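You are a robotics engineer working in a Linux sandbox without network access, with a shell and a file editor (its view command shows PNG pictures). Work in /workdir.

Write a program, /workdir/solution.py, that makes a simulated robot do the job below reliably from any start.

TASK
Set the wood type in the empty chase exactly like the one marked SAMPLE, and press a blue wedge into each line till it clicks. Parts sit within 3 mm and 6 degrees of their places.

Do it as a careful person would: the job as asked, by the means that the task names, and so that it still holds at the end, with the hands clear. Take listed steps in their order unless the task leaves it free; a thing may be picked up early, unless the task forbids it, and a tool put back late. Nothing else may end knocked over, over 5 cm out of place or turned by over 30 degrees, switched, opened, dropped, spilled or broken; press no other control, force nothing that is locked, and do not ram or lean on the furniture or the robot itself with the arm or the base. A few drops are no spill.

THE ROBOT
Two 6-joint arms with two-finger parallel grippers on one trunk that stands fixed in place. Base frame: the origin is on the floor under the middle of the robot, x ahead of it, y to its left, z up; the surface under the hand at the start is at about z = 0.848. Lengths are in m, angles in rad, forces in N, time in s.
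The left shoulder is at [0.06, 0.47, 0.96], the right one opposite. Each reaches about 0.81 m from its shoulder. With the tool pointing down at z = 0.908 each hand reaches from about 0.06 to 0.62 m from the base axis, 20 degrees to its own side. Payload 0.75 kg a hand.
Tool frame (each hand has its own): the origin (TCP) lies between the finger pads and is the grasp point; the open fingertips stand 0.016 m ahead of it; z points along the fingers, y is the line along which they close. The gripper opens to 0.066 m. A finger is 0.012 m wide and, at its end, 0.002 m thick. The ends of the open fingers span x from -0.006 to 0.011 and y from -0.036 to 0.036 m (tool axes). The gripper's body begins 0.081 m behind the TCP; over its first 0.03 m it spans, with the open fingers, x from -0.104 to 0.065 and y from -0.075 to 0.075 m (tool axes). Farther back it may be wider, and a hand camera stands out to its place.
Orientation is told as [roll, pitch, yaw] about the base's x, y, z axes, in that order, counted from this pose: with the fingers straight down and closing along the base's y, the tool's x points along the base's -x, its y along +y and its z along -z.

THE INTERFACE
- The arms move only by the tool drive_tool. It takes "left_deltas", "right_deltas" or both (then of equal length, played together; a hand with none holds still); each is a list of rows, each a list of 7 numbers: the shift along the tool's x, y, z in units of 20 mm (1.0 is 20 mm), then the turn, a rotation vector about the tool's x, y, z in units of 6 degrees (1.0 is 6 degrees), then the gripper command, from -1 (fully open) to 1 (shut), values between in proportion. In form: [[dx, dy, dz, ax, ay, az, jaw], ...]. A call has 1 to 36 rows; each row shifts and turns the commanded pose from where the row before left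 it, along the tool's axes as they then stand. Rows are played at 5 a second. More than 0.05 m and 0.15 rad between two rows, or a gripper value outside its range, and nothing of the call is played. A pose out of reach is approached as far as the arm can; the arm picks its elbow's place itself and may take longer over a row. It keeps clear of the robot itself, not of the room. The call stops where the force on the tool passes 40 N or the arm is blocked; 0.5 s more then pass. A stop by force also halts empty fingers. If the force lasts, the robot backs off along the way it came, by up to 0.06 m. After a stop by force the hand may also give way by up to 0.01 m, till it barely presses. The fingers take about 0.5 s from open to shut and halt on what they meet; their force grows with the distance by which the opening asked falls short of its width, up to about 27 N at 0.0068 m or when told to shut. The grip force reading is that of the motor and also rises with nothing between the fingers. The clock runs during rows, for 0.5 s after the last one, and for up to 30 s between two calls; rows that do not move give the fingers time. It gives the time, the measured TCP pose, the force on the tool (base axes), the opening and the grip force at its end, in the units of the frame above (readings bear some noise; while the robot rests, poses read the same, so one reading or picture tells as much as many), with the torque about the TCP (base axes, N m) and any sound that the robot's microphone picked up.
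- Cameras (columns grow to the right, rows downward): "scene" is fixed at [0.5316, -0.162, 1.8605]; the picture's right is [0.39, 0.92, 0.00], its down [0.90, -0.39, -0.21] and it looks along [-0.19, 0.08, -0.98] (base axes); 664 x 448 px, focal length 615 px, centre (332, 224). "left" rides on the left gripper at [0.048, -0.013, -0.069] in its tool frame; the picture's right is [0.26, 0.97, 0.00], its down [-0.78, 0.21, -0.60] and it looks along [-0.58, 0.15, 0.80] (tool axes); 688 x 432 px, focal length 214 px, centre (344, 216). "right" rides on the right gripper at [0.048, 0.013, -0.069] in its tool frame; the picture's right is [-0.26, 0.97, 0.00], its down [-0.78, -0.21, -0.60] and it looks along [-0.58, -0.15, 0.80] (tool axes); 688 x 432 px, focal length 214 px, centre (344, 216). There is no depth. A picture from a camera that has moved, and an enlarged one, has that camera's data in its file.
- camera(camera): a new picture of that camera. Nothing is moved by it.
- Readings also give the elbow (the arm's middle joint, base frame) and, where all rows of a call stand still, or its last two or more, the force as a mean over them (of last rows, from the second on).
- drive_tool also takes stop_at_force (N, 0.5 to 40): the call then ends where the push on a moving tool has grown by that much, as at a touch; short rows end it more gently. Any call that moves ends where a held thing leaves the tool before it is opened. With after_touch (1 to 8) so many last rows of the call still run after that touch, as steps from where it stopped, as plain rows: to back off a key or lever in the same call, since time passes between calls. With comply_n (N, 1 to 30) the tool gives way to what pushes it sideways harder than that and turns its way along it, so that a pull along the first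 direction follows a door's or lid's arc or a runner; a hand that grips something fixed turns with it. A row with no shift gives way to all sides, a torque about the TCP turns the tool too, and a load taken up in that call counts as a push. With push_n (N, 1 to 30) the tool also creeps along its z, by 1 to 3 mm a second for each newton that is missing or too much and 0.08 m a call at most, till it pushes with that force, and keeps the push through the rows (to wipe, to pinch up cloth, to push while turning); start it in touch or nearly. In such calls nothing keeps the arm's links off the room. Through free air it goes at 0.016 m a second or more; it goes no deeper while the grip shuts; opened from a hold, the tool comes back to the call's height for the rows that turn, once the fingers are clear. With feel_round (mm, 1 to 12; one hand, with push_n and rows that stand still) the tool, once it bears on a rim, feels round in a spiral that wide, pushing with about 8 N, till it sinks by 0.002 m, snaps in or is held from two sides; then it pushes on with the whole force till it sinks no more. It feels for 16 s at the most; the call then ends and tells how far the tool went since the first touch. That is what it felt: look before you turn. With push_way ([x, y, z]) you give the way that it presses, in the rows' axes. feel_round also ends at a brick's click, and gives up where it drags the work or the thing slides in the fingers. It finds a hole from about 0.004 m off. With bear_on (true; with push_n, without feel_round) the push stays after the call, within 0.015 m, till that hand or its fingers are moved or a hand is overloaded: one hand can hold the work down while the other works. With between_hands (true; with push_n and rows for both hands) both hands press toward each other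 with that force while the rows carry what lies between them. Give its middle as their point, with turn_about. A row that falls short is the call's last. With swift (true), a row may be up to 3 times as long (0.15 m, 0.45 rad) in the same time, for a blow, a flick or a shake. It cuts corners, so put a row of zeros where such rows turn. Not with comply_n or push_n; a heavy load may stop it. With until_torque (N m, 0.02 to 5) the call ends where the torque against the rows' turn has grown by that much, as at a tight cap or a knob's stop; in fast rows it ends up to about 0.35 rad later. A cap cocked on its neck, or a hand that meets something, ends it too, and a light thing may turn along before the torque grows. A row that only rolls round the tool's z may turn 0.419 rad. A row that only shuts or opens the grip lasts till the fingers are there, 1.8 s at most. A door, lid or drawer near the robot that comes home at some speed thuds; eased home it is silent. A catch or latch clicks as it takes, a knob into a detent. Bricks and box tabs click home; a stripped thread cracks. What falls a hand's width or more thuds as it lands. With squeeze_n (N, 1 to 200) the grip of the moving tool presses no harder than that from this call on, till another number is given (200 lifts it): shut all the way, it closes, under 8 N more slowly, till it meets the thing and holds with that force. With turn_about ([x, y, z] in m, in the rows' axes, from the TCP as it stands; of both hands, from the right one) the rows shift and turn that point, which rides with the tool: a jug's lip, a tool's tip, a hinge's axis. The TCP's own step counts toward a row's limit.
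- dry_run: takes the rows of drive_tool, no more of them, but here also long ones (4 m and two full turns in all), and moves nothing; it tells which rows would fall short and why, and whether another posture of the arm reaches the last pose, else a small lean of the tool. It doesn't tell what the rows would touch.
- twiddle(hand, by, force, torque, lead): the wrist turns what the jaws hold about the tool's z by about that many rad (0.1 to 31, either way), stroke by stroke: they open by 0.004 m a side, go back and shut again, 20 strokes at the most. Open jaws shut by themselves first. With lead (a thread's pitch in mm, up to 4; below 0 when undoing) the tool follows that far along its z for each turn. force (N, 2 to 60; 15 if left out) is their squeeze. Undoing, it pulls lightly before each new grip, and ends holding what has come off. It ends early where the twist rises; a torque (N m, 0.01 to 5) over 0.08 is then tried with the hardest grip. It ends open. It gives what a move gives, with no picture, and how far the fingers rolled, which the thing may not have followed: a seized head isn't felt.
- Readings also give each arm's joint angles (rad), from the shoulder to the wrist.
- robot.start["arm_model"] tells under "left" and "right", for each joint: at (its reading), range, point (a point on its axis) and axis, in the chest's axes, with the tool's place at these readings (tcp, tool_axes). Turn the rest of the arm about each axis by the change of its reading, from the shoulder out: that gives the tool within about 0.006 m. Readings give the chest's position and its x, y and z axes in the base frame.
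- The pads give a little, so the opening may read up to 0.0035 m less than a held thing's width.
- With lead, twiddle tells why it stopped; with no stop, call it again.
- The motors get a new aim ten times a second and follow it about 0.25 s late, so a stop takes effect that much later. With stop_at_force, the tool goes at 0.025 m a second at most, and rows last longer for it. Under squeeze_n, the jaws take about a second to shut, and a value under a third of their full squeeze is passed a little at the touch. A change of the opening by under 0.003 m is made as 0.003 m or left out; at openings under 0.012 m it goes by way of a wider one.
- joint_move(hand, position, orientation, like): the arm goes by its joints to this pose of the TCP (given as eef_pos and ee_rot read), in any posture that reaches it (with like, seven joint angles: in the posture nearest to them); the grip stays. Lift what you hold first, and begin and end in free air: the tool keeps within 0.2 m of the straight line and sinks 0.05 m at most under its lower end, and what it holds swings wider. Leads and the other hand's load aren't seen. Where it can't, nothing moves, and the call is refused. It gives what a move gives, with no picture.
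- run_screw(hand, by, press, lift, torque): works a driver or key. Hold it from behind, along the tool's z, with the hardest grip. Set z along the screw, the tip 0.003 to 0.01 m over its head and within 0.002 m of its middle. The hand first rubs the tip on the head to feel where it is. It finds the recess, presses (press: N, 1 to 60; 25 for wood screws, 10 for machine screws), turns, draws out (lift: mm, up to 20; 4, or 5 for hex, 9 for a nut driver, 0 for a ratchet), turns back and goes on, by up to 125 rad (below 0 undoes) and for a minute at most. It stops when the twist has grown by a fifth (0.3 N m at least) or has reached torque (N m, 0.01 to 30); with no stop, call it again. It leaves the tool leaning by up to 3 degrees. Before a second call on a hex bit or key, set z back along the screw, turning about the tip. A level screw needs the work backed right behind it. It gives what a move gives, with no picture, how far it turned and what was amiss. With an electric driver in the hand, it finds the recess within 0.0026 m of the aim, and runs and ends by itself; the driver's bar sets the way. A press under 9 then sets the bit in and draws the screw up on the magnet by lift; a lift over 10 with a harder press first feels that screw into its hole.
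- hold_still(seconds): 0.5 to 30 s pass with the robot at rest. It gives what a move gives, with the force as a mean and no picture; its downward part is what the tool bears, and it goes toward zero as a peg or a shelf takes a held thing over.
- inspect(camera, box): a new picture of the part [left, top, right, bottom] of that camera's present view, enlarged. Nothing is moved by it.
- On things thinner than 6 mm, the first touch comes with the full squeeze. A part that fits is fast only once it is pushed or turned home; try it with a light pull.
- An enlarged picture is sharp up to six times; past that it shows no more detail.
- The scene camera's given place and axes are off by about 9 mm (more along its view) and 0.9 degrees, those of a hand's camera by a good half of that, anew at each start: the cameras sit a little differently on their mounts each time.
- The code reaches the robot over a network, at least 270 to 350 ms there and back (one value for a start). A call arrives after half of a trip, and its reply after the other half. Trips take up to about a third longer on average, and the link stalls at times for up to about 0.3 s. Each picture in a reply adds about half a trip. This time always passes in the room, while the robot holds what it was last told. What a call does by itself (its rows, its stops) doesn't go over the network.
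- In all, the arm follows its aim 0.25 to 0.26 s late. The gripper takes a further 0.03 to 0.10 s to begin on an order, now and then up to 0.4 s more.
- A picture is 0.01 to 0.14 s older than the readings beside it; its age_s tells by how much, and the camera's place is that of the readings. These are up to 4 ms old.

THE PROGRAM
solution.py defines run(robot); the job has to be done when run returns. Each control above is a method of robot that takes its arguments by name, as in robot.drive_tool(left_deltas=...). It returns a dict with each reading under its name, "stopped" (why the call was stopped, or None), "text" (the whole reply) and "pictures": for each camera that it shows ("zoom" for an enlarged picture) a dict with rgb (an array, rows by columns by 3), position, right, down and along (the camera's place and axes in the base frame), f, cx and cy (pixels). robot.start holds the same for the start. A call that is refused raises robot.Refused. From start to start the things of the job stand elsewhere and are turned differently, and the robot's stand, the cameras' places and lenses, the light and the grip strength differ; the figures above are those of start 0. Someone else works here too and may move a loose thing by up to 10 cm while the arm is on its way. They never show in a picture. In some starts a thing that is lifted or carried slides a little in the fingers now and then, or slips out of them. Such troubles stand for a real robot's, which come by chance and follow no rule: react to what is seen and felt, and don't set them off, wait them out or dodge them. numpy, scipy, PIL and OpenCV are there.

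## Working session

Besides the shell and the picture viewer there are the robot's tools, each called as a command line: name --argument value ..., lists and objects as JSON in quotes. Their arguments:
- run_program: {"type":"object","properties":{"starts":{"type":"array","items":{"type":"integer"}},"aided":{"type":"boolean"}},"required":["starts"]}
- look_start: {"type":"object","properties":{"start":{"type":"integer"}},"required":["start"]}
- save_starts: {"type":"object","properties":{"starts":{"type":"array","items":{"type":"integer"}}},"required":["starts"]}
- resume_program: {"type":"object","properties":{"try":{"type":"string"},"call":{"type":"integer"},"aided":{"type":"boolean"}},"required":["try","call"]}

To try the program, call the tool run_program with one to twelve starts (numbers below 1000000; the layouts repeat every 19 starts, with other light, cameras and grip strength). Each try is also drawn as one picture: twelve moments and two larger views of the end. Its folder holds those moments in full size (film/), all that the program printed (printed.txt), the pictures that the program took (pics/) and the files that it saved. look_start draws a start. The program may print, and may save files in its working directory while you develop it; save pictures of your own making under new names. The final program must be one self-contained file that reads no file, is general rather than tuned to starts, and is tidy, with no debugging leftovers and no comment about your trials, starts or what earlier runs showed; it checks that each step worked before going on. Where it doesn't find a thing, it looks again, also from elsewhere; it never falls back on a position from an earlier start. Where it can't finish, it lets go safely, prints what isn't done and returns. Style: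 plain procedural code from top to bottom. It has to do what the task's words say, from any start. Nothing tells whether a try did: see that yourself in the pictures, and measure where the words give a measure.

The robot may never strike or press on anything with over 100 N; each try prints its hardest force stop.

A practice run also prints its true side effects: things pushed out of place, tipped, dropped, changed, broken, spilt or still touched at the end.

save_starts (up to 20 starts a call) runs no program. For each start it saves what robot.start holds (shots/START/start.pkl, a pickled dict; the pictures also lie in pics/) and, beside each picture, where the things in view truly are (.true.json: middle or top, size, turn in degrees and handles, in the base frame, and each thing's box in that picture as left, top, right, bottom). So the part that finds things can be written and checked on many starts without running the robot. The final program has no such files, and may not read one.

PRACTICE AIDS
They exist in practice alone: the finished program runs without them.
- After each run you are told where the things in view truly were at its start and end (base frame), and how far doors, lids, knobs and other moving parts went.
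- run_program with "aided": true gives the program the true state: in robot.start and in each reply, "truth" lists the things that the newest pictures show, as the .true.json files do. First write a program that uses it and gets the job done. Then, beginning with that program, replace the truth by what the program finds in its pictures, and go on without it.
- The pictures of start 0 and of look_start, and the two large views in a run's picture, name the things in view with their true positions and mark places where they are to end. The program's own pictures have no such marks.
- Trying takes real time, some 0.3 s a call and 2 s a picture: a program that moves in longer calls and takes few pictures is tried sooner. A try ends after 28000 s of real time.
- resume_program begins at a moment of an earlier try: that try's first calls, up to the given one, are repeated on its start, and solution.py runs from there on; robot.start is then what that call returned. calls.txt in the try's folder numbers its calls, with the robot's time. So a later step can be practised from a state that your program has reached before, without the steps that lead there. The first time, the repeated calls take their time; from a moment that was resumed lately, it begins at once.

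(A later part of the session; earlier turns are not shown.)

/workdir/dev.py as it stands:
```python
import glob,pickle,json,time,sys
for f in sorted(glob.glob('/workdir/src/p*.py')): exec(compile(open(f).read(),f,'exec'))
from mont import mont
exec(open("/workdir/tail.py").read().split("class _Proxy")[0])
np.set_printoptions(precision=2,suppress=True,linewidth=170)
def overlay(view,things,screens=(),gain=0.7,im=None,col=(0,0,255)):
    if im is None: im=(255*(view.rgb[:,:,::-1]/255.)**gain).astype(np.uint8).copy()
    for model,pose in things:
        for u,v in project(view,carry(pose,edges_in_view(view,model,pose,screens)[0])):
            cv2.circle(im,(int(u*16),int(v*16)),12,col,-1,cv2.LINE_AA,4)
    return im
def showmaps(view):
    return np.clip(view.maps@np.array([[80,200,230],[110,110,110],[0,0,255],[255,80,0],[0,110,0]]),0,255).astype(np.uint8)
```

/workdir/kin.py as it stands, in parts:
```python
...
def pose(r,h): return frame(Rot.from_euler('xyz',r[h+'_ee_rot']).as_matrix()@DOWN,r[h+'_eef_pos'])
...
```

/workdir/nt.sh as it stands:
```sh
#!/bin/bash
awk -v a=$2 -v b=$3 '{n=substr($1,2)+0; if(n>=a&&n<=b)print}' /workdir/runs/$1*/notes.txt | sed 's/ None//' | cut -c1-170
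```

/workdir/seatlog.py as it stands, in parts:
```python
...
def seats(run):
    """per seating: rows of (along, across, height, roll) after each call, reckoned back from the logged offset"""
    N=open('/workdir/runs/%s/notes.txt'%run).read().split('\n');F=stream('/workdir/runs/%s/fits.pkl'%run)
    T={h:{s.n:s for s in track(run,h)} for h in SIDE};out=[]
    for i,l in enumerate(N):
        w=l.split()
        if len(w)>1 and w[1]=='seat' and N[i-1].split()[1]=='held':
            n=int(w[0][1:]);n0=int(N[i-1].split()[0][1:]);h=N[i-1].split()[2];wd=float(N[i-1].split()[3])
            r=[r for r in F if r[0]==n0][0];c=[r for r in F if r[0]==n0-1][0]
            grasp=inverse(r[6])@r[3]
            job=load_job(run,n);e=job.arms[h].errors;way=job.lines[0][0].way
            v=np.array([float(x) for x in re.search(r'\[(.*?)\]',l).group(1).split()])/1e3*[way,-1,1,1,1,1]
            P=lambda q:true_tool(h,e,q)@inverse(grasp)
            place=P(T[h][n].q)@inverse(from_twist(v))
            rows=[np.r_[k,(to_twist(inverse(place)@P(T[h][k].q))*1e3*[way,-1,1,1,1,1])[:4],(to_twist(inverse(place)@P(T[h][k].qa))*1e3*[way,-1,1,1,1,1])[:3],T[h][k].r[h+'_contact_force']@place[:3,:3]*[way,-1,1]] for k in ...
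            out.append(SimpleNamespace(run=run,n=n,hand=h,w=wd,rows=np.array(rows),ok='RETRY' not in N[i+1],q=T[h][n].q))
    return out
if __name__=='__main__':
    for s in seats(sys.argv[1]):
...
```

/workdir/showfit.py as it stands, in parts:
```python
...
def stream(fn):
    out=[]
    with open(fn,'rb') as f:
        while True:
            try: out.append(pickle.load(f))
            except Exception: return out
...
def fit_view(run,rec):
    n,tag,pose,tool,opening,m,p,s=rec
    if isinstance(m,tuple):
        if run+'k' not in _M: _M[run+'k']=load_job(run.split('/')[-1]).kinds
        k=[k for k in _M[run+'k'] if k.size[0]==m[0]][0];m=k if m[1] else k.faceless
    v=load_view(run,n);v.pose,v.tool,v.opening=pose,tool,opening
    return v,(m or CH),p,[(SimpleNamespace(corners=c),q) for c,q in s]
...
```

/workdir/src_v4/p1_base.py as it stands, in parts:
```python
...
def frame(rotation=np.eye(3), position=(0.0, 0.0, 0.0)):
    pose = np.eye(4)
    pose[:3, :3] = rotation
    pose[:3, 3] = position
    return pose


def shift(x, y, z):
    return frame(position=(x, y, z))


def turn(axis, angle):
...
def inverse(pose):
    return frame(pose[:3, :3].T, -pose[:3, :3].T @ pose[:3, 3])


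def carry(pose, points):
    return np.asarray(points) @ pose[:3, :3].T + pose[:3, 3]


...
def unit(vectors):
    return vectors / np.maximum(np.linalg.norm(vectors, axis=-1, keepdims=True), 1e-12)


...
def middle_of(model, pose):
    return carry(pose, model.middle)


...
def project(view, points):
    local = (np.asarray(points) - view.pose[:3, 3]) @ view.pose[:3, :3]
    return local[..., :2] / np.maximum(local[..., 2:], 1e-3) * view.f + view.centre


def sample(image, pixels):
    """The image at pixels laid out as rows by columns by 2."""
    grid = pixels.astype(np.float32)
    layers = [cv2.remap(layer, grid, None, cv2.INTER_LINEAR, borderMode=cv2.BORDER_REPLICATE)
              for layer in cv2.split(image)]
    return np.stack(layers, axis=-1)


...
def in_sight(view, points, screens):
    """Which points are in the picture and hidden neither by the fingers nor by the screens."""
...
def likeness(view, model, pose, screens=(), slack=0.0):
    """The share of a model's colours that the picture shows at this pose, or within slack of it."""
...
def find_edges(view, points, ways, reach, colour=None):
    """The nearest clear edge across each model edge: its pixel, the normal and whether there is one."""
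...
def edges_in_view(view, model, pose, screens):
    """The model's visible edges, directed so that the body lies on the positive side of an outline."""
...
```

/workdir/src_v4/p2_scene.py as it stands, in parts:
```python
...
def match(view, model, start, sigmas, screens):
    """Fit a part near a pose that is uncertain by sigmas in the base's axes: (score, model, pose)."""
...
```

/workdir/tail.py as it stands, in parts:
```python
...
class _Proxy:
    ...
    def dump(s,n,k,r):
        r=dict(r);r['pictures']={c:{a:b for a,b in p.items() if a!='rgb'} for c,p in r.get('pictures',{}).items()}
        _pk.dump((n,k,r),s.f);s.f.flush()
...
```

View /workdir/v/f1.png

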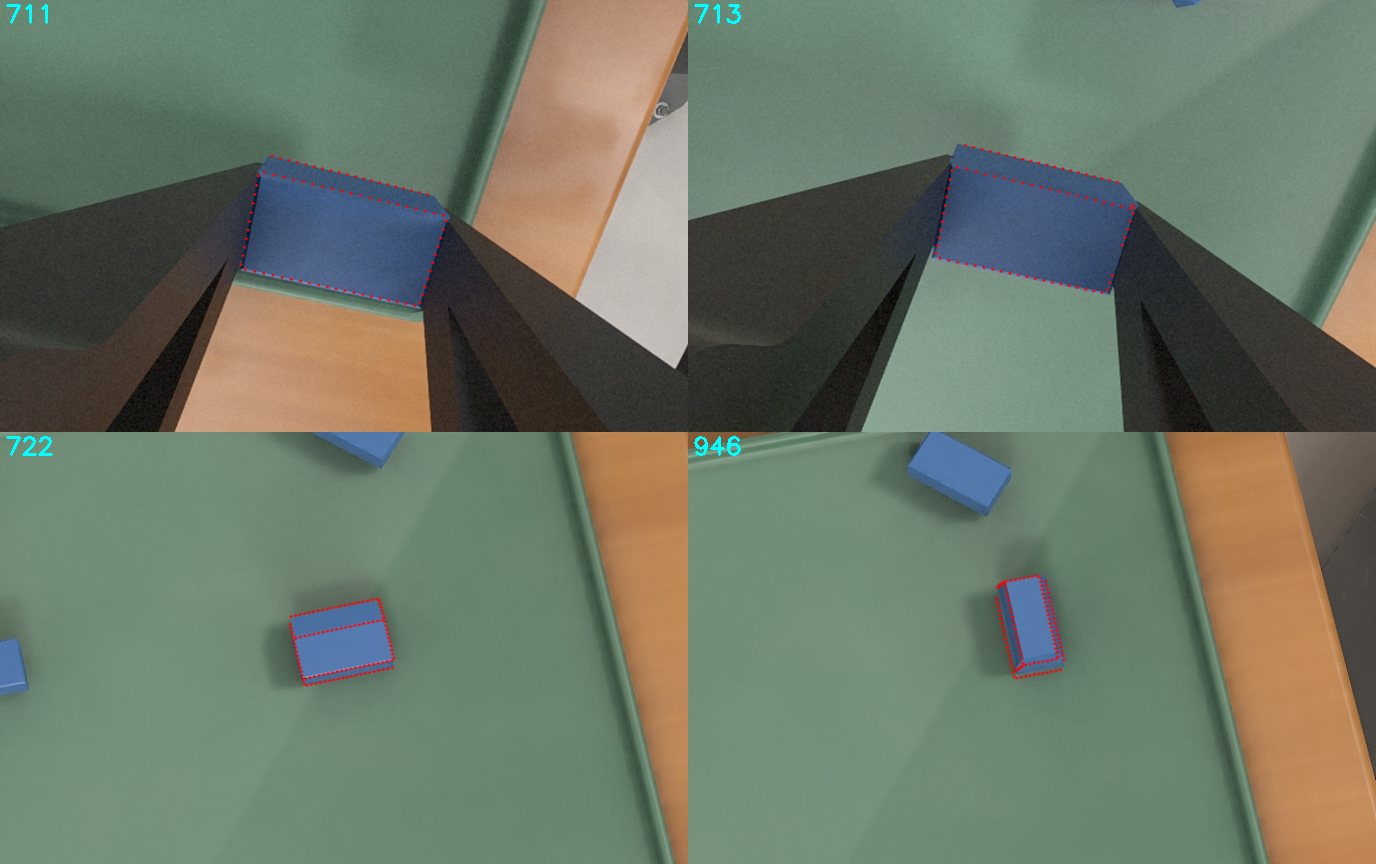

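View /workdir/v/f.png

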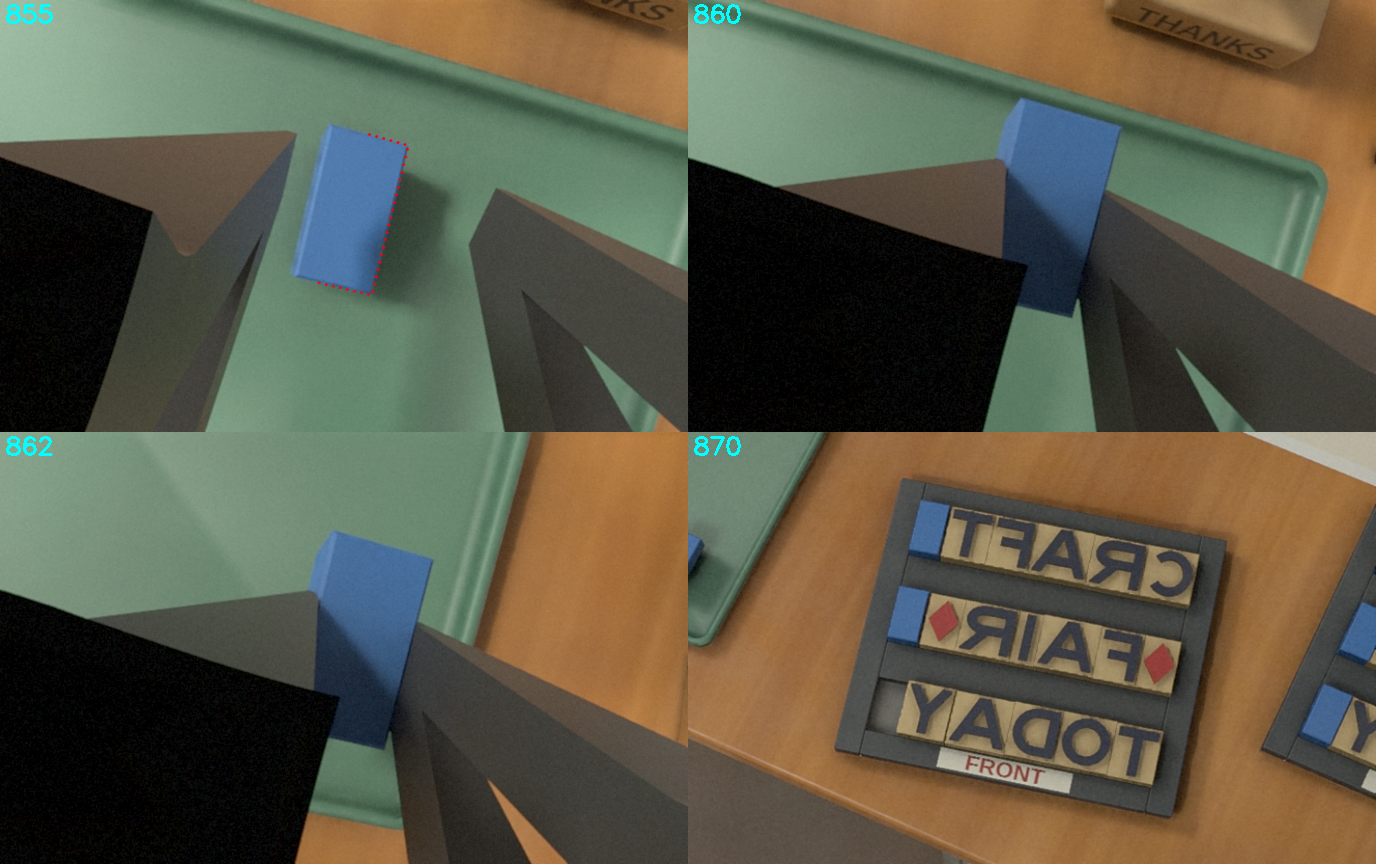

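```bash
cd /workdir && python3 seatlog.py 020_start22 104 112 121; python3 seatlog.py 020_start18 108 871 1102 1111 1120; python3 seatlog.py 020_start25 399 537 546; python3 seatlog.py 020_start24 129
```

```text
104 right 27.09 False [0.3, 0.49, 1.64, 0.78, 0.98, 1.36]
[[100.    8.4  -0.6  13.4 134.7   8.6  -2.7  25.7   2.5 -15.4  -3.9]
 [101.    8.1  -2.1  15.2 131.6   9.   -8.2  31.5  -0.7  -2.   -7.1]
 [102.   10.2  -3.5   7.8 146.9   6.9  -1.   -2.4  -1.4  -1.9  10.7]
 [103.    9.1  -1.3   8.3 140.4   8.1   1.6  14.6   3.3 -19.   -2.7]
 [104.    9.3  -1.7   9.2  19.7   5.8  -1.8  -1.9  -3.3  14.6   8.6]
 [105.    9.2  -1.6  37.4  16.5   8.3  -6.3  55.    0.5   1.7  -7.8]]
112 right 27.09 False [0.31, 0.49, 1.63, 0.77, 0.99, 1.37]
[[109.    8.5  -2.9  16.8 138.    8.2  -4.4  28.7   2.5 -16.1  -3.5]
 [110.    9.5  -4.4   8.  147.3   4.2  -2.3  -2.4   0.9  -2.1   7.5]
 [111.    8.7  -1.8   7.9 141.    7.8   1.2  15.1   2.9 -15.1  -1.8]
 [112.   11.1  -2.8   9.5  16.4   5.6  -2.   -2.   -3.8  15.1   8.2]
 [113.   10.7  -3.4  37.8  11.7  10.   -7.6  55.8   0.5   1.5  -7.3]]
121 right 27.09 False [0.31, 0.49, 1.63, 0.74, 0.99, 1.4]
[[117.    8.6  -4.2  15.7 138.9   8.   -4.6  29.1   2.9 -15.9  -4.5]
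 [118.    8.1  -3.3  15.9 142.8   5.2  -5.5  29.3   3.1 -11.5  -3.6]
 [119.    8.   -3.6   6.9 147.7   4.   -1.7  -2.3   0.2  -3.    6.9]
 [120.    7.8  -0.7   6.9 140.4   7.1   1.7  15.8   4.2 -15.3  -6.8]
 [121.    9.1  -1.3   8.2  11.2   5.5  -1.4  -1.8  -4.7  15.1   7.3]
 [122.   10.2  -0.6  38.3   7.1   8.6  -5.4  55.4   0.    0.8  -7.6]]
108 right 27.21 False [0.3, 0.46, 1.51, 0.24, 1.06, 1.91]
[[105.    9.   -2.2  17.3 143.6   7.9  -3.6  29.1   6.3 -14.   -2.1]
 [106.    8.4  -1.7   8.4 144.6   2.4  -2.8  -0.4   2.5  -1.3   9.5]
 [107.    8.7  -1.5   8.7 141.7   7.7   1.7  15.5   4.4  -7.9  -1. ]
 [108.    7.7  -2.2   9.2  12.3   5.7  -2.3  -0.2  -7.   14.    5.2]
 [109.    6.6  -2.2  38.2  10.3   7.5  -7.1  55.3  -0.2   1.7  -7.7]]
871 right 16.0 True [0.51, 0.68, 1.13, 0.23, 1.15, 2.14]
[[867.    0.4  -4.2  14.9 137.2   0.6  -4.7  31.4  13.6 -15.5  -0.1]
 [868.    1.1  -3.4  15.9 139.1   3.3  -1.8  31.7  11.5 -14.3  -1. ]
 [869.    2.8  -1.7   6.8 142.8   0.4   0.7  -2.2   2.4  -6.   10.4]
 [870.    1.3   1.1   6.6 136.8   2.2   4.1  18.   11.5 -16.1  -2.3]
 [871.    2.1   1.    5.4   3.1   0.1  -0.5  -0.7 -10.9  14.2   0.9]
 [872.    2.5   0.1   4.2   3.1  -2.8   0.5  -8.2   6.7  -8.6  14.1]]
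1102 right 16.0 False [0.54, 0.35, 1.84, 0.72, 0.68, 1.74]
[[1098.    -1.1   -2.2   14.7  140.9   -1.2   -3.8   10.6   -7.1   10.4   -0.7]
 [1099.    -1.4   -2.8   15.2  139.6   -0.4   -3.9   11.8   -6.6    9.    -0. ]
 [1100.     2.8   -3.3   12.3  146.3   -2.     1.1   -5.1   -0.1    0.4   11.3]
 [1101.     1.2    1.3   10.6  142.9    0.1    5.2    9.5   10.   -12.9    0.9]
 [1102.     3.     0.6    8.2   11.8    0.1   -0.5   -3.4   -5.7    9.6    5.2]
 [1103.     1.9    0.4   37.7   12.3    4.2   -2.    49.8   -0.4    1.6   -7.9]]
1111 right 16.0 False [0.53, 0.35, 1.84, 0.75, 0.67, 1.71]
[[1107.     6.8   -1.6   16.   140.7    8.3   -1.    23.7    8.9  -10.9   -3.2]
 [1108.    -0.8   -2.8   16.1  144.8   -1.6   -2.1   23.     9.1   -8.7   -3.9]
 [1109.     2.1   -3.    12.1  144.7   -3.4   -0.9   -4.8   -0.5    1.4   12.5]
 [1110.     0.9    0.9   10.1  137.4    0.4    5.     9.8    7.5   -9.5    0.6]
 [1111.     2.8   -0.7    7.7    5.9    0.3   -0.7   -3.2   -8.    10.6    8.6]
 [1112.     2.5   -1.7   35.6    6.3    4.4   -4.    49.5   -0.3    1.3   -9.2]]
1120 right 16.0 False [0.53, 0.34, 1.85, 0.74, 0.66, 1.71]
[[1116.     7.8   -2.9   16.7  138.8    8.6   -1.6   24.3    8.3  -11.7   -1.5]
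 [1117.    -0.3   -4.    16.8  138.9   -1.4   -3.8   23.7    9.9   -9.2   -3.5]
 [1118.     2.8   -3.3   12.1  144.8   -1.9    0.8   -4.6    1.4   -3.    10.8]
 [1119.     0.6    0.7   10.6  142.2    0.3    5.    10.     5.2   -6.9   -1.4]
 [1120.     1.4   -0.5    7.6    8.9    0.2   -0.6   -3.    -5.6   10.1    6.2]
 [1121.     0.5   -0.1   37.1   11.1    2.8   -3.8   49.5    1.5    1.1   -7.3]]
399 left 28.98 False [-1.01, 0.79, 0.97, -0.25, 1.01, -2.35]
[[395.    8.7  -3.4  13.3 137.6   5.3  -3.9  39.7 -13.5 -10.8  -3.2]
 [396.    8.4  -3.7  15.8 141.    5.   -3.6  41.  -17.4 -12.2  -2.5]
 [397.    6.5  -4.   10.1 145.9   8.2  -1.1   0.9  -4.1  -3.8  11.9]
 [398.    7.7   1.1   9.6 135.5   5.5   3.   27.   -6.9  -6.3  -1.9]
 [399.    6.3  -3.2  10.1  11.2   8.3  -3.7   3.2  17.1  12.2   2.9]
 [400.    5.7  -4.9  42.1  17.5   3.2  -7.6  71.3  -2.   -1.   -7.5]]
537 left 31.02 False [-1.1, 0.73, 1.06, -0.19, 1.02, -2.46]
[[533.    6.4  -3.7  19.6 139.6   1.6  -5.6  43.4  -0.4  -0.1  -5.2]
 [534.    7.1  -4.1  17.2 144.6   5.3  -3.9  37.3 -16.   -9.5  -1.4]
 [535.    6.6  -3.6   8.8 146.1   8.8  -1.2  -2.3  11.2   6.9   7.2]
 [536.    6.8  -1.5   8.5 135.5   6.2   2.7  23.4 -16.8  -9.7  -1.1]
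 [537.    6.5  -3.2   9.9   3.    8.6  -2.9  -0.6  16.7   9.9   4.9]
 [538.    5.6  -3.8  40.2   3.7   3.1  -5.4  66.5  -0.7  -0.2  -6.8]]
546 left 31.02 False [-1.1, 0.71, 1.09, -0.2, 0.98, -2.44]
[[542.    8.1  -4.1  14.7 133.4   5.9  -4.1  37.5 -18.7 -10.8  -1.9]
 [543.    8.1  -3.9  14.7 135.4   5.8  -3.8  37.9 -16.  -10.1  -1.6]
 [544.    7.1  -3.8   8.5 144.6   9.6  -1.5  -2.2  -4.7  -2.8  14.5]
 [545.    6.8  -1.6   8.4 140.8   6.3   2.7  24.3 -15.   -9.2  -1.4]
 [546.    6.1  -2.6   9.7   6.5   9.2  -2.8  -1.   15.1  10.2   4.6]
 [547.    5.8  -3.8  38.7   7.7   4.   -6.6  66.6  -0.8  -0.2  -7. ]]
129 right 29.24 False [0.33, 0.27, 1.83, 0.37, 1.03, 1.48]
[[126.    8.8  -1.8  16.8 135.6   8.2  -3.1  25.6   1.4 -12.9  -1.8]
 [127.    8.9  -1.9   7.9 137.5   5.5  -0.8  -2.5  -1.2   1.9  13.1]
 [128.    8.6  -1.9   7.  140.    6.    2.   11.7   3.3 -12.4  -0.7]
 [129.    8.7  -2.    8.8  15.    5.6  -1.5  -1.1  -2.8  15.4  10.4]
 [130.    8.7  -2.7  39.   14.1   6.7  -6.3  52.9  -0.3   0.1  -8. ]]
```

```bash
cd /workdir && python3 showfit.py 020_start18 857 865 879 882 && cp v/f.png v/f1.png; ./nt.sh 020_start18 879 879 | head -8; ./nt.sh 020_start18 1080 1160 | grep -v check; python3 showfit.py 020_start18 892 1095 1096 1105
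```

```text
#879 chase [447.8 -217.4 851.1] -98.83 0.95
#879 check [-0.3 0.1 0.0 -0.0 0.0 -8.4] 27.21 0.98
#879 check [-0.2 -0.4 -0.0 0.0 -0.0 0.9] 29.29 0.98
#879 check [-0.4 0.4 -0.0 -0.0 -0.0 10.1] 31.49 0.98
#879 check [0.3 0.1 -0.0 0.0 -0.0 -4.5] 23.36 1.00
#879 check [0.3 0.7 0.0 0.0 -0.0 -12.9] 24.57 0.99
#879 check [-1.2 1.1 -0.0 -0.0 0.0 3.7] 16.00 0.90
#879 check [-0.3 0.3 -0.0 -0.0 -0.0 -10.2] 19.32 0.94
#1081 sight right 16.00 blur 2.31 [-0.3 0.5 -1.8 1.0 -14.9 2.1] 1.00
#1089 at grasp [-3.3 0.5 5.2 -2.7 -2.7 5.7]
#1090 shut 28.80 30.00 33.00
#1092 held right 16.00 [1.2 0.1 -2.5 -1.4 52.6 -0.8] 1.00
#1094 sight right 179.10 blur 2.27 [1.7 -0.3 0.2 -11.4 0.9 -0.0] 0.81
#1095 held right 16.00 [0.2 0.0 -0.7 -0.2 -12.0 1.5] 1.00
#1102 seat [3.0 0.6 8.2 11.8 12.7 -0.4] (-10.30 -4.20 5.30)
#1102 RETRY
#1105 sight right 179.10 blur 2.11 [0.9 0.0 0.9 1.9 5.5 -0.3] 0.89
#1106 held right 16.00 [-0.0 0.0 -0.1 -0.9 -5.3 2.0] 1.00
#1111 seat [2.8 -0.7 7.7 5.9 16.1 -2.4] (-11.70 -6.40 8.60)
#1111 RETRY
#1114 sight right 179.10 blur 2.08 [0.4 0.1 0.8 2.1 4.0 -1.6] 0.85
#1115 held right 16.00 [-0.0 0.0 -0.0 -1.1 -2.8 2.7] 1.00
#1120 seat [1.4 -0.5 7.6 8.9 11.1 -4.0] (-10.80 -4.00 6.20)
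#1120 RETRY
#1121 SETBACK a part did not go into its line
#1124 chase [446.7 -218.7 851.1] -98.40 0.94
#1125 survey 0 missing 0
#1128 held right 16.00 [0.5 0.1 1.6 -2.0 8.5 3.8] 1.00
#1130 put 3.00 [-2.0 2.0 0.5 -0.4 7.4 -3.2] (3.80 7.50 8.10)
#1136 chase [446.7 -218.7 851.1] -98.40 0.94
#1138 identify 16.00 [368.1 120.0 855.1] -136.01 [0.0 -0.0 1.0] [99.6 99.6]
#1138 survey 1 missing 0
#1138 STEP right 16.00 [368.1 120.0] [405.0 -145.0] cost 0.66 tilt [30.0 30.0] True [0.0 -0.0 1.0] [0.0 0.0 1.0]
#1141 sight right 16.00 blur 2.41 [0.6 -1.3 0.4 -0.4 1.3 -6.2] 0.98
#1146 at grasp [0.6 -1.0 -0.5 6.7 -0.8 4.3]
#1147 shut 28.80 30.00 33.10
#1149 held right 16.00 [-0.1 0.0 0.1 -1.3 3.5 1.2] 0.99
#1153 sight right 179.10 blur 2.15 [-0.1 0.3 -0.2 2.0 6.5 0.6] 0.85
#1154 held right 16.00 [0.0 0.0 -0.0 -0.7 6.1 0.1] 0.96
#1159 seat [-0.0 0.3 1.3 0.0 -0.7 1.1] (-11.80 -4.30 0.40)
#1160 seat [0.2 -0.3 -0.1 3.5 -2.8 -2.9] (2.10 2.60 5.60)
```

View /workdir/v/f1.png

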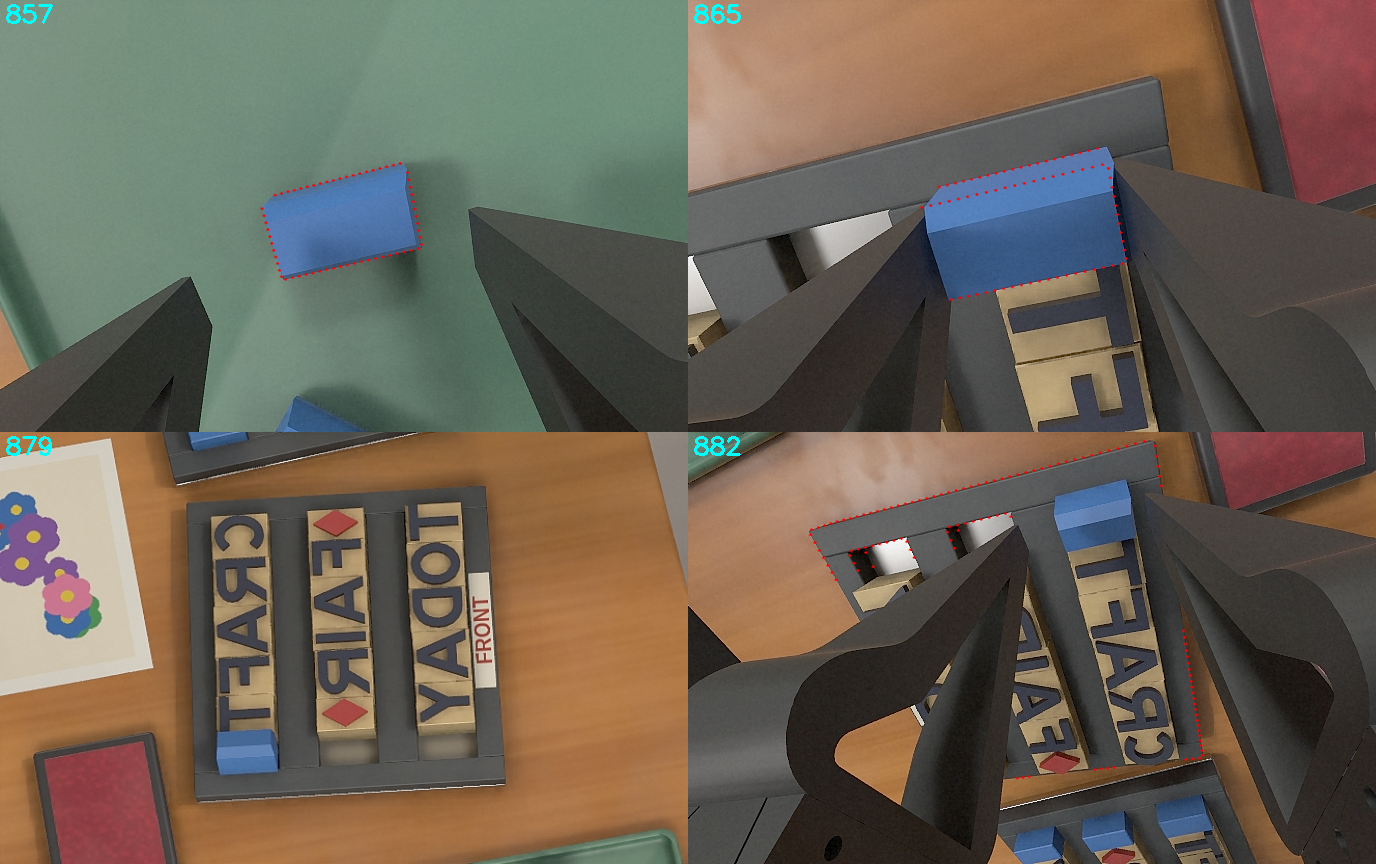

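View /workdir/v/f.png

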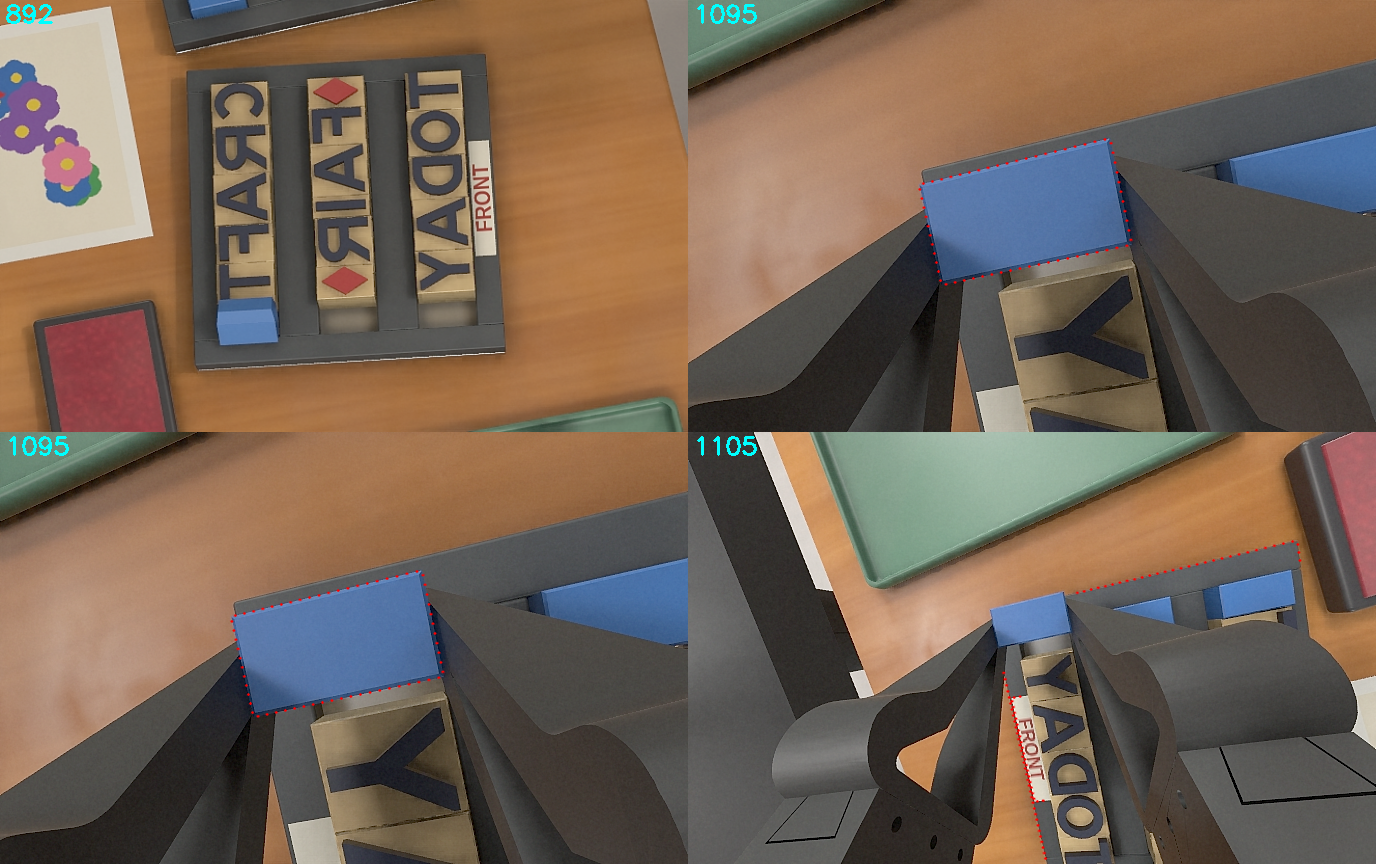

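```bash
cd /workdir && cat > t12.py <<'E'
exec(open('an.py').read())
ims=[];recs=[]
for run in sorted(glob.glob('/workdir/runs/01[789]*')+glob.glob('/workdir/runs/020*')):
    if not os.path.exists(run+'/fits.pkl') or not glob.glob(run+'/job*.z'): continue
    k=0
    for r in stream(run+'/fits.pkl'):
        if r[1]=='identify' and isinstance(r[5],tuple) and abs(r[5][0]-0.016)<1e-9 and r[3] is None:
            k+=1
            recs.append((run,r,k<=3))
print(len(recs))
late=[x for x in recs if not x[2]]
for i,(run,r,_) in enumerate(late):
    v,m,p,s=fit_view(run,r);u=project(v,middle_of(m,p));im=(255*(v.rgb[:,:,::-1]/255.)**0.7).astype(np.uint8)
    im=cv2.getRectSubPix(im,(170,170),tuple(map(float,u)));cv2.putText(im,'%d %s %d'%(i,run.split('/')[-1][1:].replace('_start','/'),r[0]),(2,12),0,0.42,(0,255,255),1)
    cv2.putText(im,'%.1f %.1f %.1f'%tuple(p[2,:3]),(2,166),0,0.42,(0,255,255),1)
    a=project(v,carry(p,[0,0,0]))-u+85;cv2.circle(im,(int(a[0]),int(a[1])),2,(0,0,255),-1);ims.append(im)
pickle.dump(recs,open('wrecs.pkl','wb'))
while len(ims)%9: ims.append(ims[0]*0)
cv2.imwrite('v/f.png',np.vstack([np.hstack(ims[i:i+9]) for i in range(0,len(ims),9)]));print(len(late))
E
export OMP_NUM_THREADS=1; python3 t12.py
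```

```text
172
124
```

View /workdir/v/f.png

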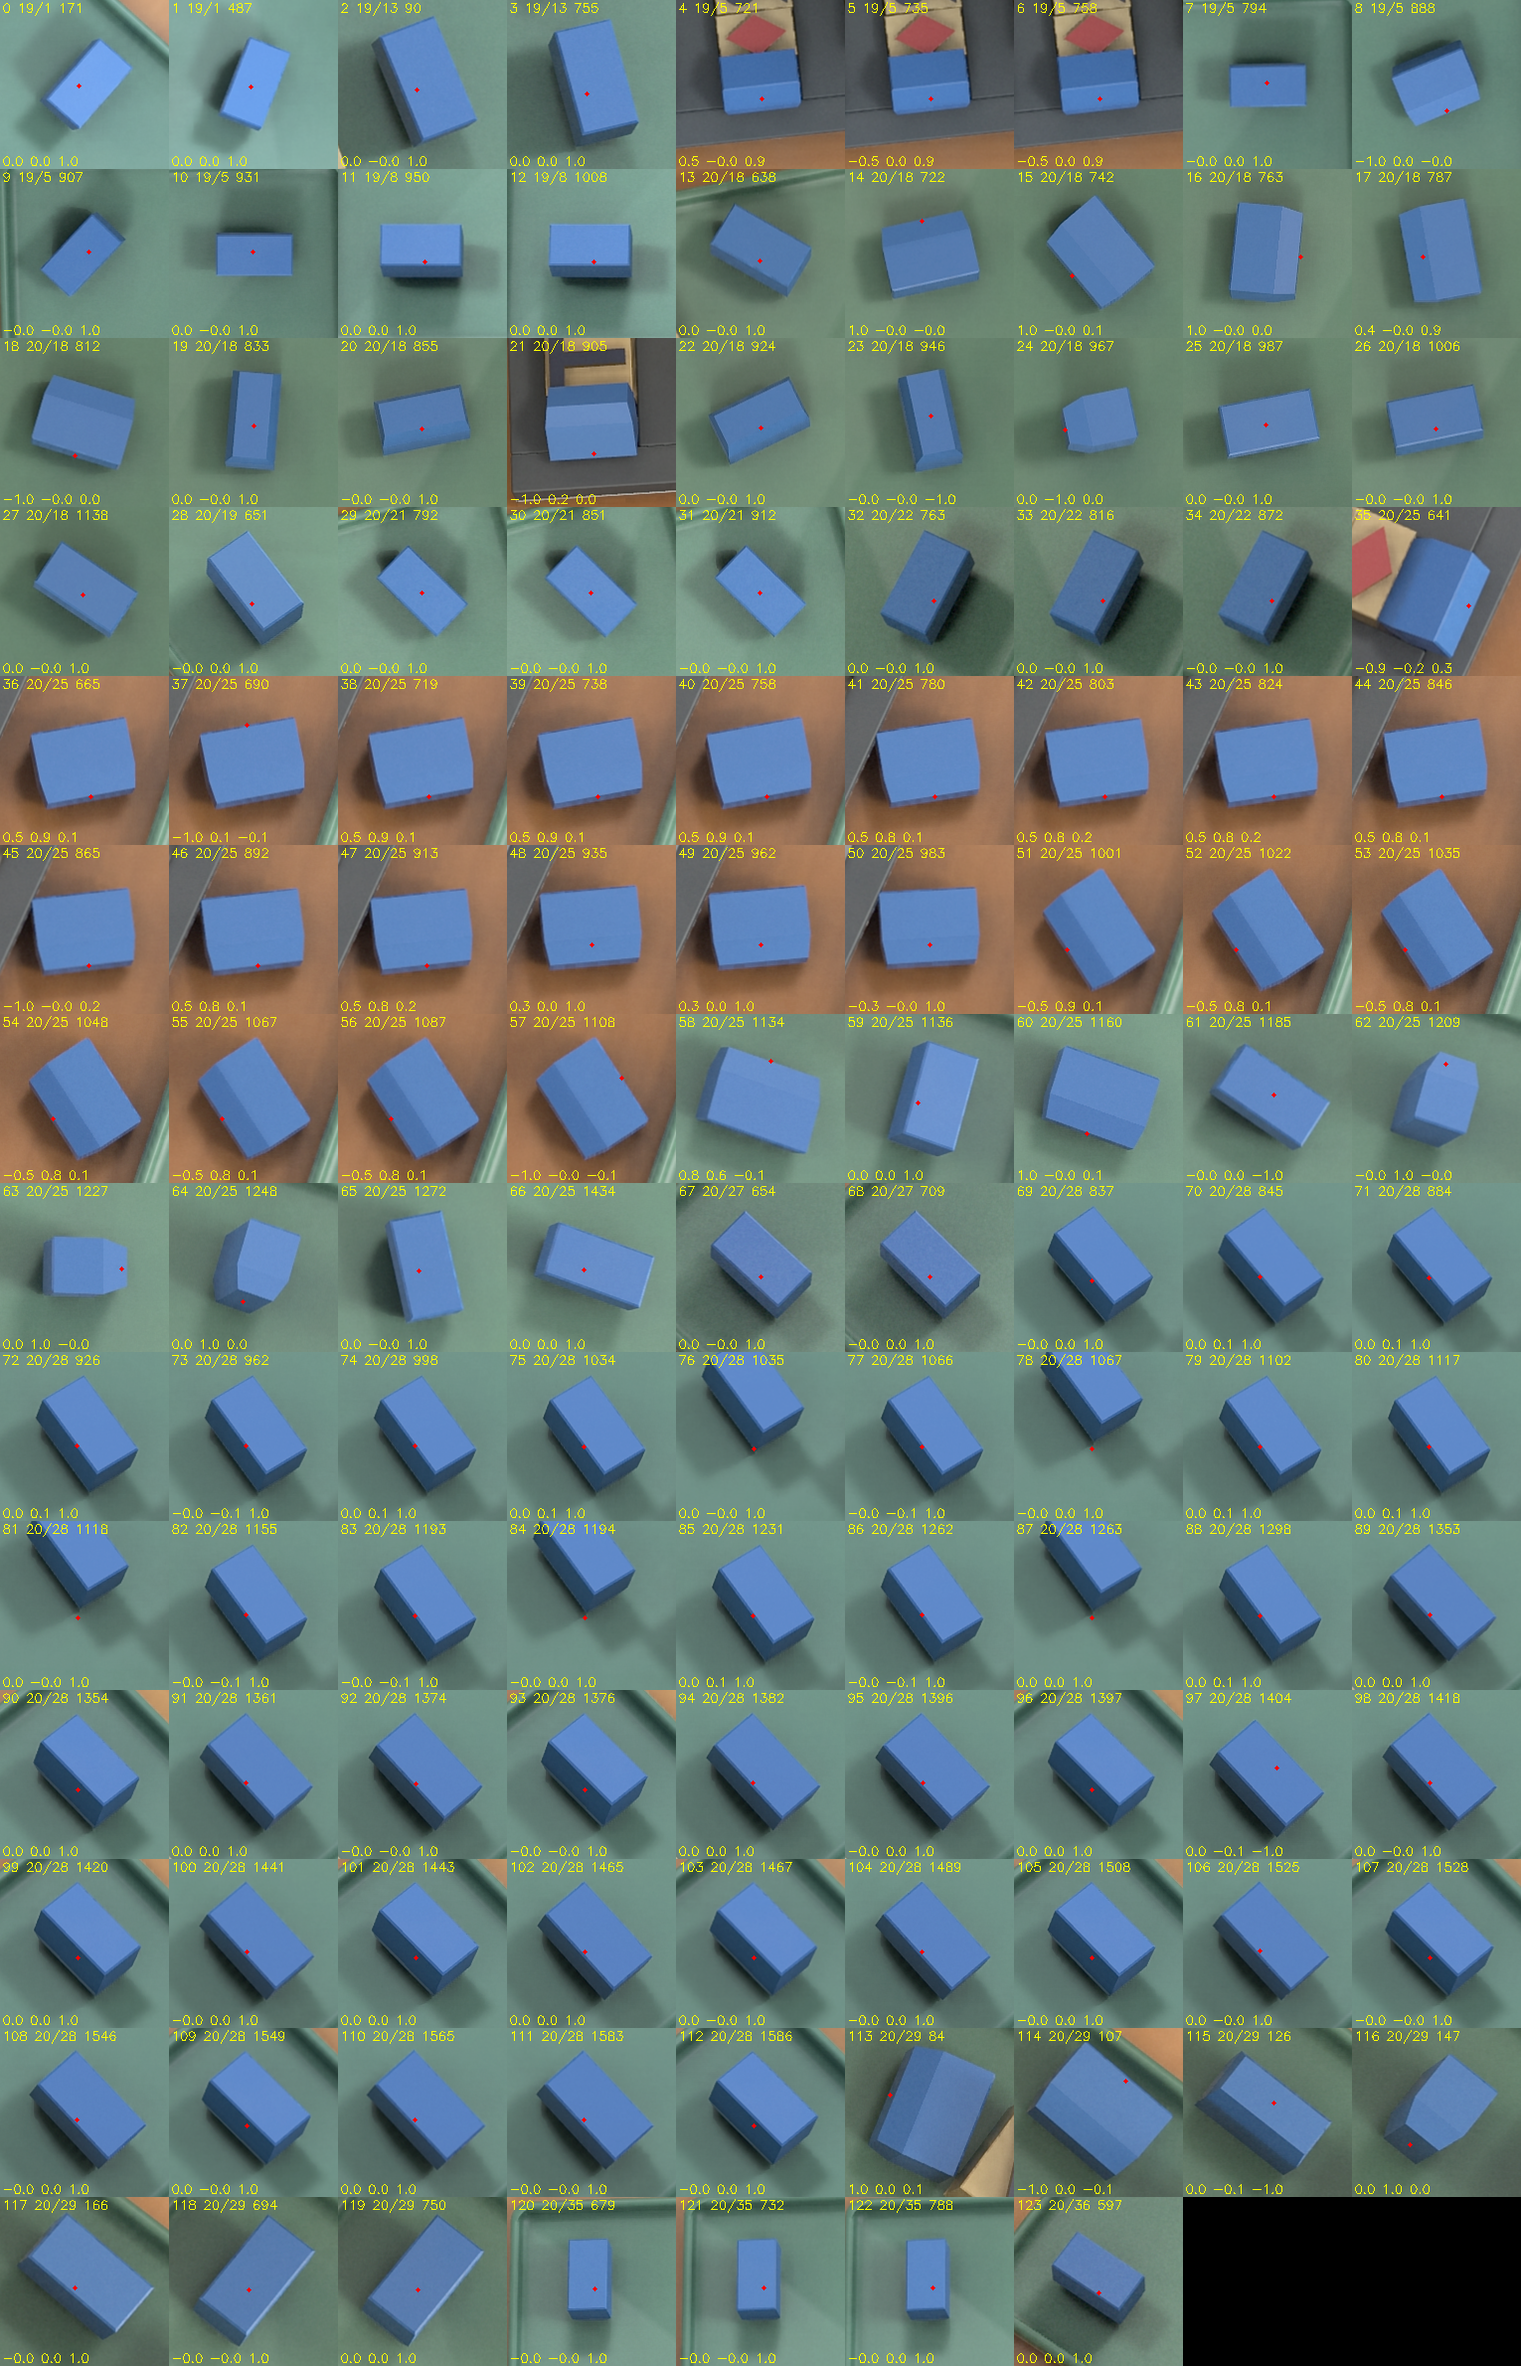

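```bash
cd /workdir && cat > t13.py <<'E'
exec(open('an.py').read())
recs=pickle.load(open('wrecs.pkl','rb'));late=[x for x in recs if not x[2]];first=[x for x in recs if x[2]]
# label: kind, direction of the foot in the picture
LAB={8:('side',(.4,1)),14:('side',(0,-1)),15:('side',(-1,.6)),16:('side',(1,0)),17:('side',(-1,0)),18:('side',(.3,-1)),19:('down',),20:('down',),22:('down',),23:('down',),24:('end',(-1,0)),
36:('side',(0,1)),44:('side',(0,1)),48:('side',(0,1)),51:('side',(-1,.6)),57:('side',(-1,.6)),58:('side',(.3,-1)),60:('side',(-.3,1)),62:('end',(0,-1)),63:('end',(1,0)),64:('end',(0,1)),113:('side',(-1,-.3)),114:('side',(-1,1)),115:('down',),116:('end',(-1,1))}
for k in (0,1,2,3,7,9,10,11,13,25,26,27,28,29,32,59,61,65,66,67,69,117,118,120,123): LAB[k]=('up',)
def blotch(view,model,pose,screens):
    points,normals=model.skin.transpose(1,0,2)
    facing=np.sum(unit(carry(inverse(pose),view.pose[:3,3])-points)*normals,axis=1)
    seen=(facing>0.15)&in_sight(view,carry(pose,points),screens)
    tones=sample(view.tones,project(view,carry(pose,points[seen]))[None])[0]
    same=normals[seen]@normals[seen].T>0.999
    return np.average(np.linalg.norm(tones-same@tones/same.sum(axis=1,keepdims=True),axis=1),weights=facing[seen])
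def label(v,m,p):
    u=p[2,:3];k='up' if u[2]>.7 else 'down' if u[2]<-.7 else 'side' if abs(u[0])>.7 else 'end'
    return k,unit(project(v,p[:3,3])-project(v,middle_of(m,p)))
def right(lab,v,m,p):
    k,d=label(v,m,p);return k==lab[0] and (len(lab)==1 or d@unit(np.array(lab[1],float))>0.7)
def resid(view,model,pose,screens):
    points,ways=edges_in_view(view,model,pose,screens)
    if len(points)<20: return 0
    pixels,across,found=find_edges(view,carry(pose,points),ways@pose[:3,:3].T,2,model.colour)
    g=np.sum((project(view,carry(pose,points))-pixels)*across,axis=1)
    return np.mean(found*np.exp(-(g/0.7)**2))
if __name__=='__main__':
  out=[]
  for key,(run,r,_),lab in [(k,late[k],l) for k,l in sorted(LAB.items())]+[(-1-i,x,('up',)) for i,x in enumerate(first)]:
    v,m,p,s=fit_view(run,r);mid=middle_of(m,p);H=[]
    for tip in (frame(),turn('x',np.pi/2),turn('y',np.pi/2),turn('x',np.pi)):
        for yaw in np.arange(8)*np.pi/4:
            st=shift(*mid)@turn('z',yaw)@tip@shift(*-m.middle)
            sc,_,q=match(v,m,st,(0.003,0.003,1e-5,1e-5,1e-5,0.3),s)
            if sc>0.85: H.append((sc,blotch(v,m,q,s),resid(v,m,q,s),likeness(v,m,q,s),right(lab,v,m,q),label(v,m,q)[0]))
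    out.append((key,lab,H))
  pickle.dump(out,open('t13.pkl','wb'))
E
export OMP_NUM_THREADS=1; time python3 t13.py; cat > t14.py <<'E'
import pickle,numpy as np
D=pickle.load(open('t13.pkl','rb'))
for w in [(1,0,0,0),(1,-.1,0,0),(1,-.2,0,0),(1,-.4,0,0),(0,-.3,0,1),(1,-.2,.1,0),(1,-.4,.1,0),(0,-.3,.1,1),(0,-.6,.1,1),(0,-.3,.05,1)]:
    M=[]
    for k,lab,H in D:
        f=lambda ok:max([np.dot(h[:4],w) for h in H if h[4]==ok],default=0)
        M.append((round(100*(f(True)-f(False)),1),k,lab[0]))
    print(w,' '.join('%.1f/%d%s'%(a,b,c[0]) for a,b,c in sorted(M)[:10]))
E
python3 t14.py
```

```text
(1, 0, 0, 0) -1.7/22d -0.7/60s -0.5/57s -0.2/20d -0.1/58s 0.0/18s 0.1/51s 0.3/-37u 0.3/17s 0.4/115d
(1, -0.1, 0, 0) -2.1/44s -1.7/36s -1.3/48s 0.1/-35u 0.3/26u 1.1/-14u 1.2/-34u 1.2/-5u 1.3/-33u 1.3/-13u
(1, -0.2, 0, 0) -5.0/44s -4.5/36s -3.3/48s -0.6/26u -0.5/-35u 0.6/-14u 0.9/-13u 0.9/2u 1.3/-9u 1.3/-5u
(1, -0.4, 0, 0) -10.8/44s -10.1/36s -7.3/48s -2.3/26u -1.7/-35u -1.6/58s -0.2/-14u 0.1/-13u 0.2/2u 0.8/15s
(0, -0.3, 0, 1) -9.0/44s -8.7/36s -5.2/48s -2.3/26u -1.6/-35u -1.4/-14u -1.3/65u -1.2/-13u -0.9/-5u -0.9/2u
(1, -0.2, 0.1, 0) -4.2/44s -3.9/36s -3.0/48s 0.3/26u 1.5/-13u 1.9/-14u 2.1/-35u 2.3/2u 2.7/-5u 2.9/-29u
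(1, -0.4, 0.1, 0) -10.0/44s -9.5/36s -7.0/48s -1.5/26u -1.0/58s -0.1/15s 0.8/-13u 1.0/-35u 1.1/-14u 1.4/2u
(0, -0.3, 0.1, 1) -8.2/44s -8.0/36s -4.8/48s -1.6/26u -0.5/-13u -0.0/-14u 0.3/2u 0.6/-5u 1.0/-35u 1.1/11u
(0, -0.6, 0.1, 1) -18.4/44s -16.3/36s -10.8/48s -4.8/58s -4.2/26u -3.7/15s -1.6/-13u -1.4/-14u -0.9/2u -0.7/-35u
(0, -0.3, 0.05, 1) -8.6/44s -8.3/36s -5.0/48s -2.0/26u -0.8/-13u -0.7/-14u -0.4/2u -0.3/-35u -0.2/-5u -0.0/65u
real	1m8.012s
user	1m6.946s
sys	0m0.789s
```

```bash
cd /workdir && cat > t15.py <<'E'
exec(open('t13.py').read().split("if __name__=='__main__':\n  out")[0])
ims=[]
for key in (36,26,58):
    run,r,_=late[key];lab=LAB[key]
    v,m,p,s=fit_view(run,r);mid=middle_of(m,p);H=[]
    for tip in (frame(),turn('x',np.pi/2),turn('y',np.pi/2),turn('x',np.pi)):
        for yaw in np.arange(8)*np.pi/4:
            st=shift(*mid)@turn('z',yaw)@tip@shift(*-m.middle)
            sc,_,q=match(v,m,st,(0.003,0.003,1e-5,1e-5,1e-5,0.3),s)
            if sc>0.85: H.append((sc-.1*blotch(v,m,q,s),sc,blotch(v,m,q,s),resid(v,m,q,s),right(lab,v,m,q),label(v,m,q)[0],q))
    u=project(v,mid)
    for ok in (None,True,False):
        im=cv2.resize(cv2.getRectSubPix((255*(v.rgb[:,:,::-1]/255.)**0.7).astype(np.uint8),(140,140),tuple(map(float,u))),None,fx=2.5,fy=2.5)
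        if ok is not None:
            h=max((h for h in H if h[4]==ok),key=lambda h:h[0]);print(key,h[:6])
            for a in (project(v,carry(h[6],edges_in_view(v,m,h[6],s)[0]))-u+70)*2.5: cv2.circle(im,(int(a[0]),int(a[1])),1,(0,0,255),-1)
        ims.append(im)
cv2.imwrite('v/f.png',np.vstack([np.hstack(ims[i:i+3]) for i in range(0,len(ims),3)]))
E
export OMP_NUM_THREADS=1; python3 t15.py
```

```text
36 (np.float64(0.8805058055648198), np.float64(0.931172360228558), np.float64(0.5066655466373811), np.float64(0.4341638943528306), np.True_, 'side')
36 (np.float64(0.8978919226216879), np.float64(0.920666822362955), np.float64(0.22774899741267127), np.float64(0.3753061707498791), np.False_, 'side')
26 (np.float64(0.9586699203218725), np.float64(0.9892156862745098), np.float64(0.3054576595263735), np.float64(0.6742846438635984), True, 'up')
26 (np.float64(0.9556920289094518), np.float64(0.977430799441927), np.float64(0.21738770532475207), np.float64(0.587020771423915), False, 'down')
58 (np.float64(0.9115286876239358), np.float64(0.9537595887293295), np.float64(0.42230901105393737), np.float64(0.41293735640480417), np.True_, 'side')
58 (np.float64(0.8986908459393314), np.float64(0.9542905937383309), np.float64(0.5559974779899953), np.float64(0.38320678364079463), np.False_, 'side')
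```

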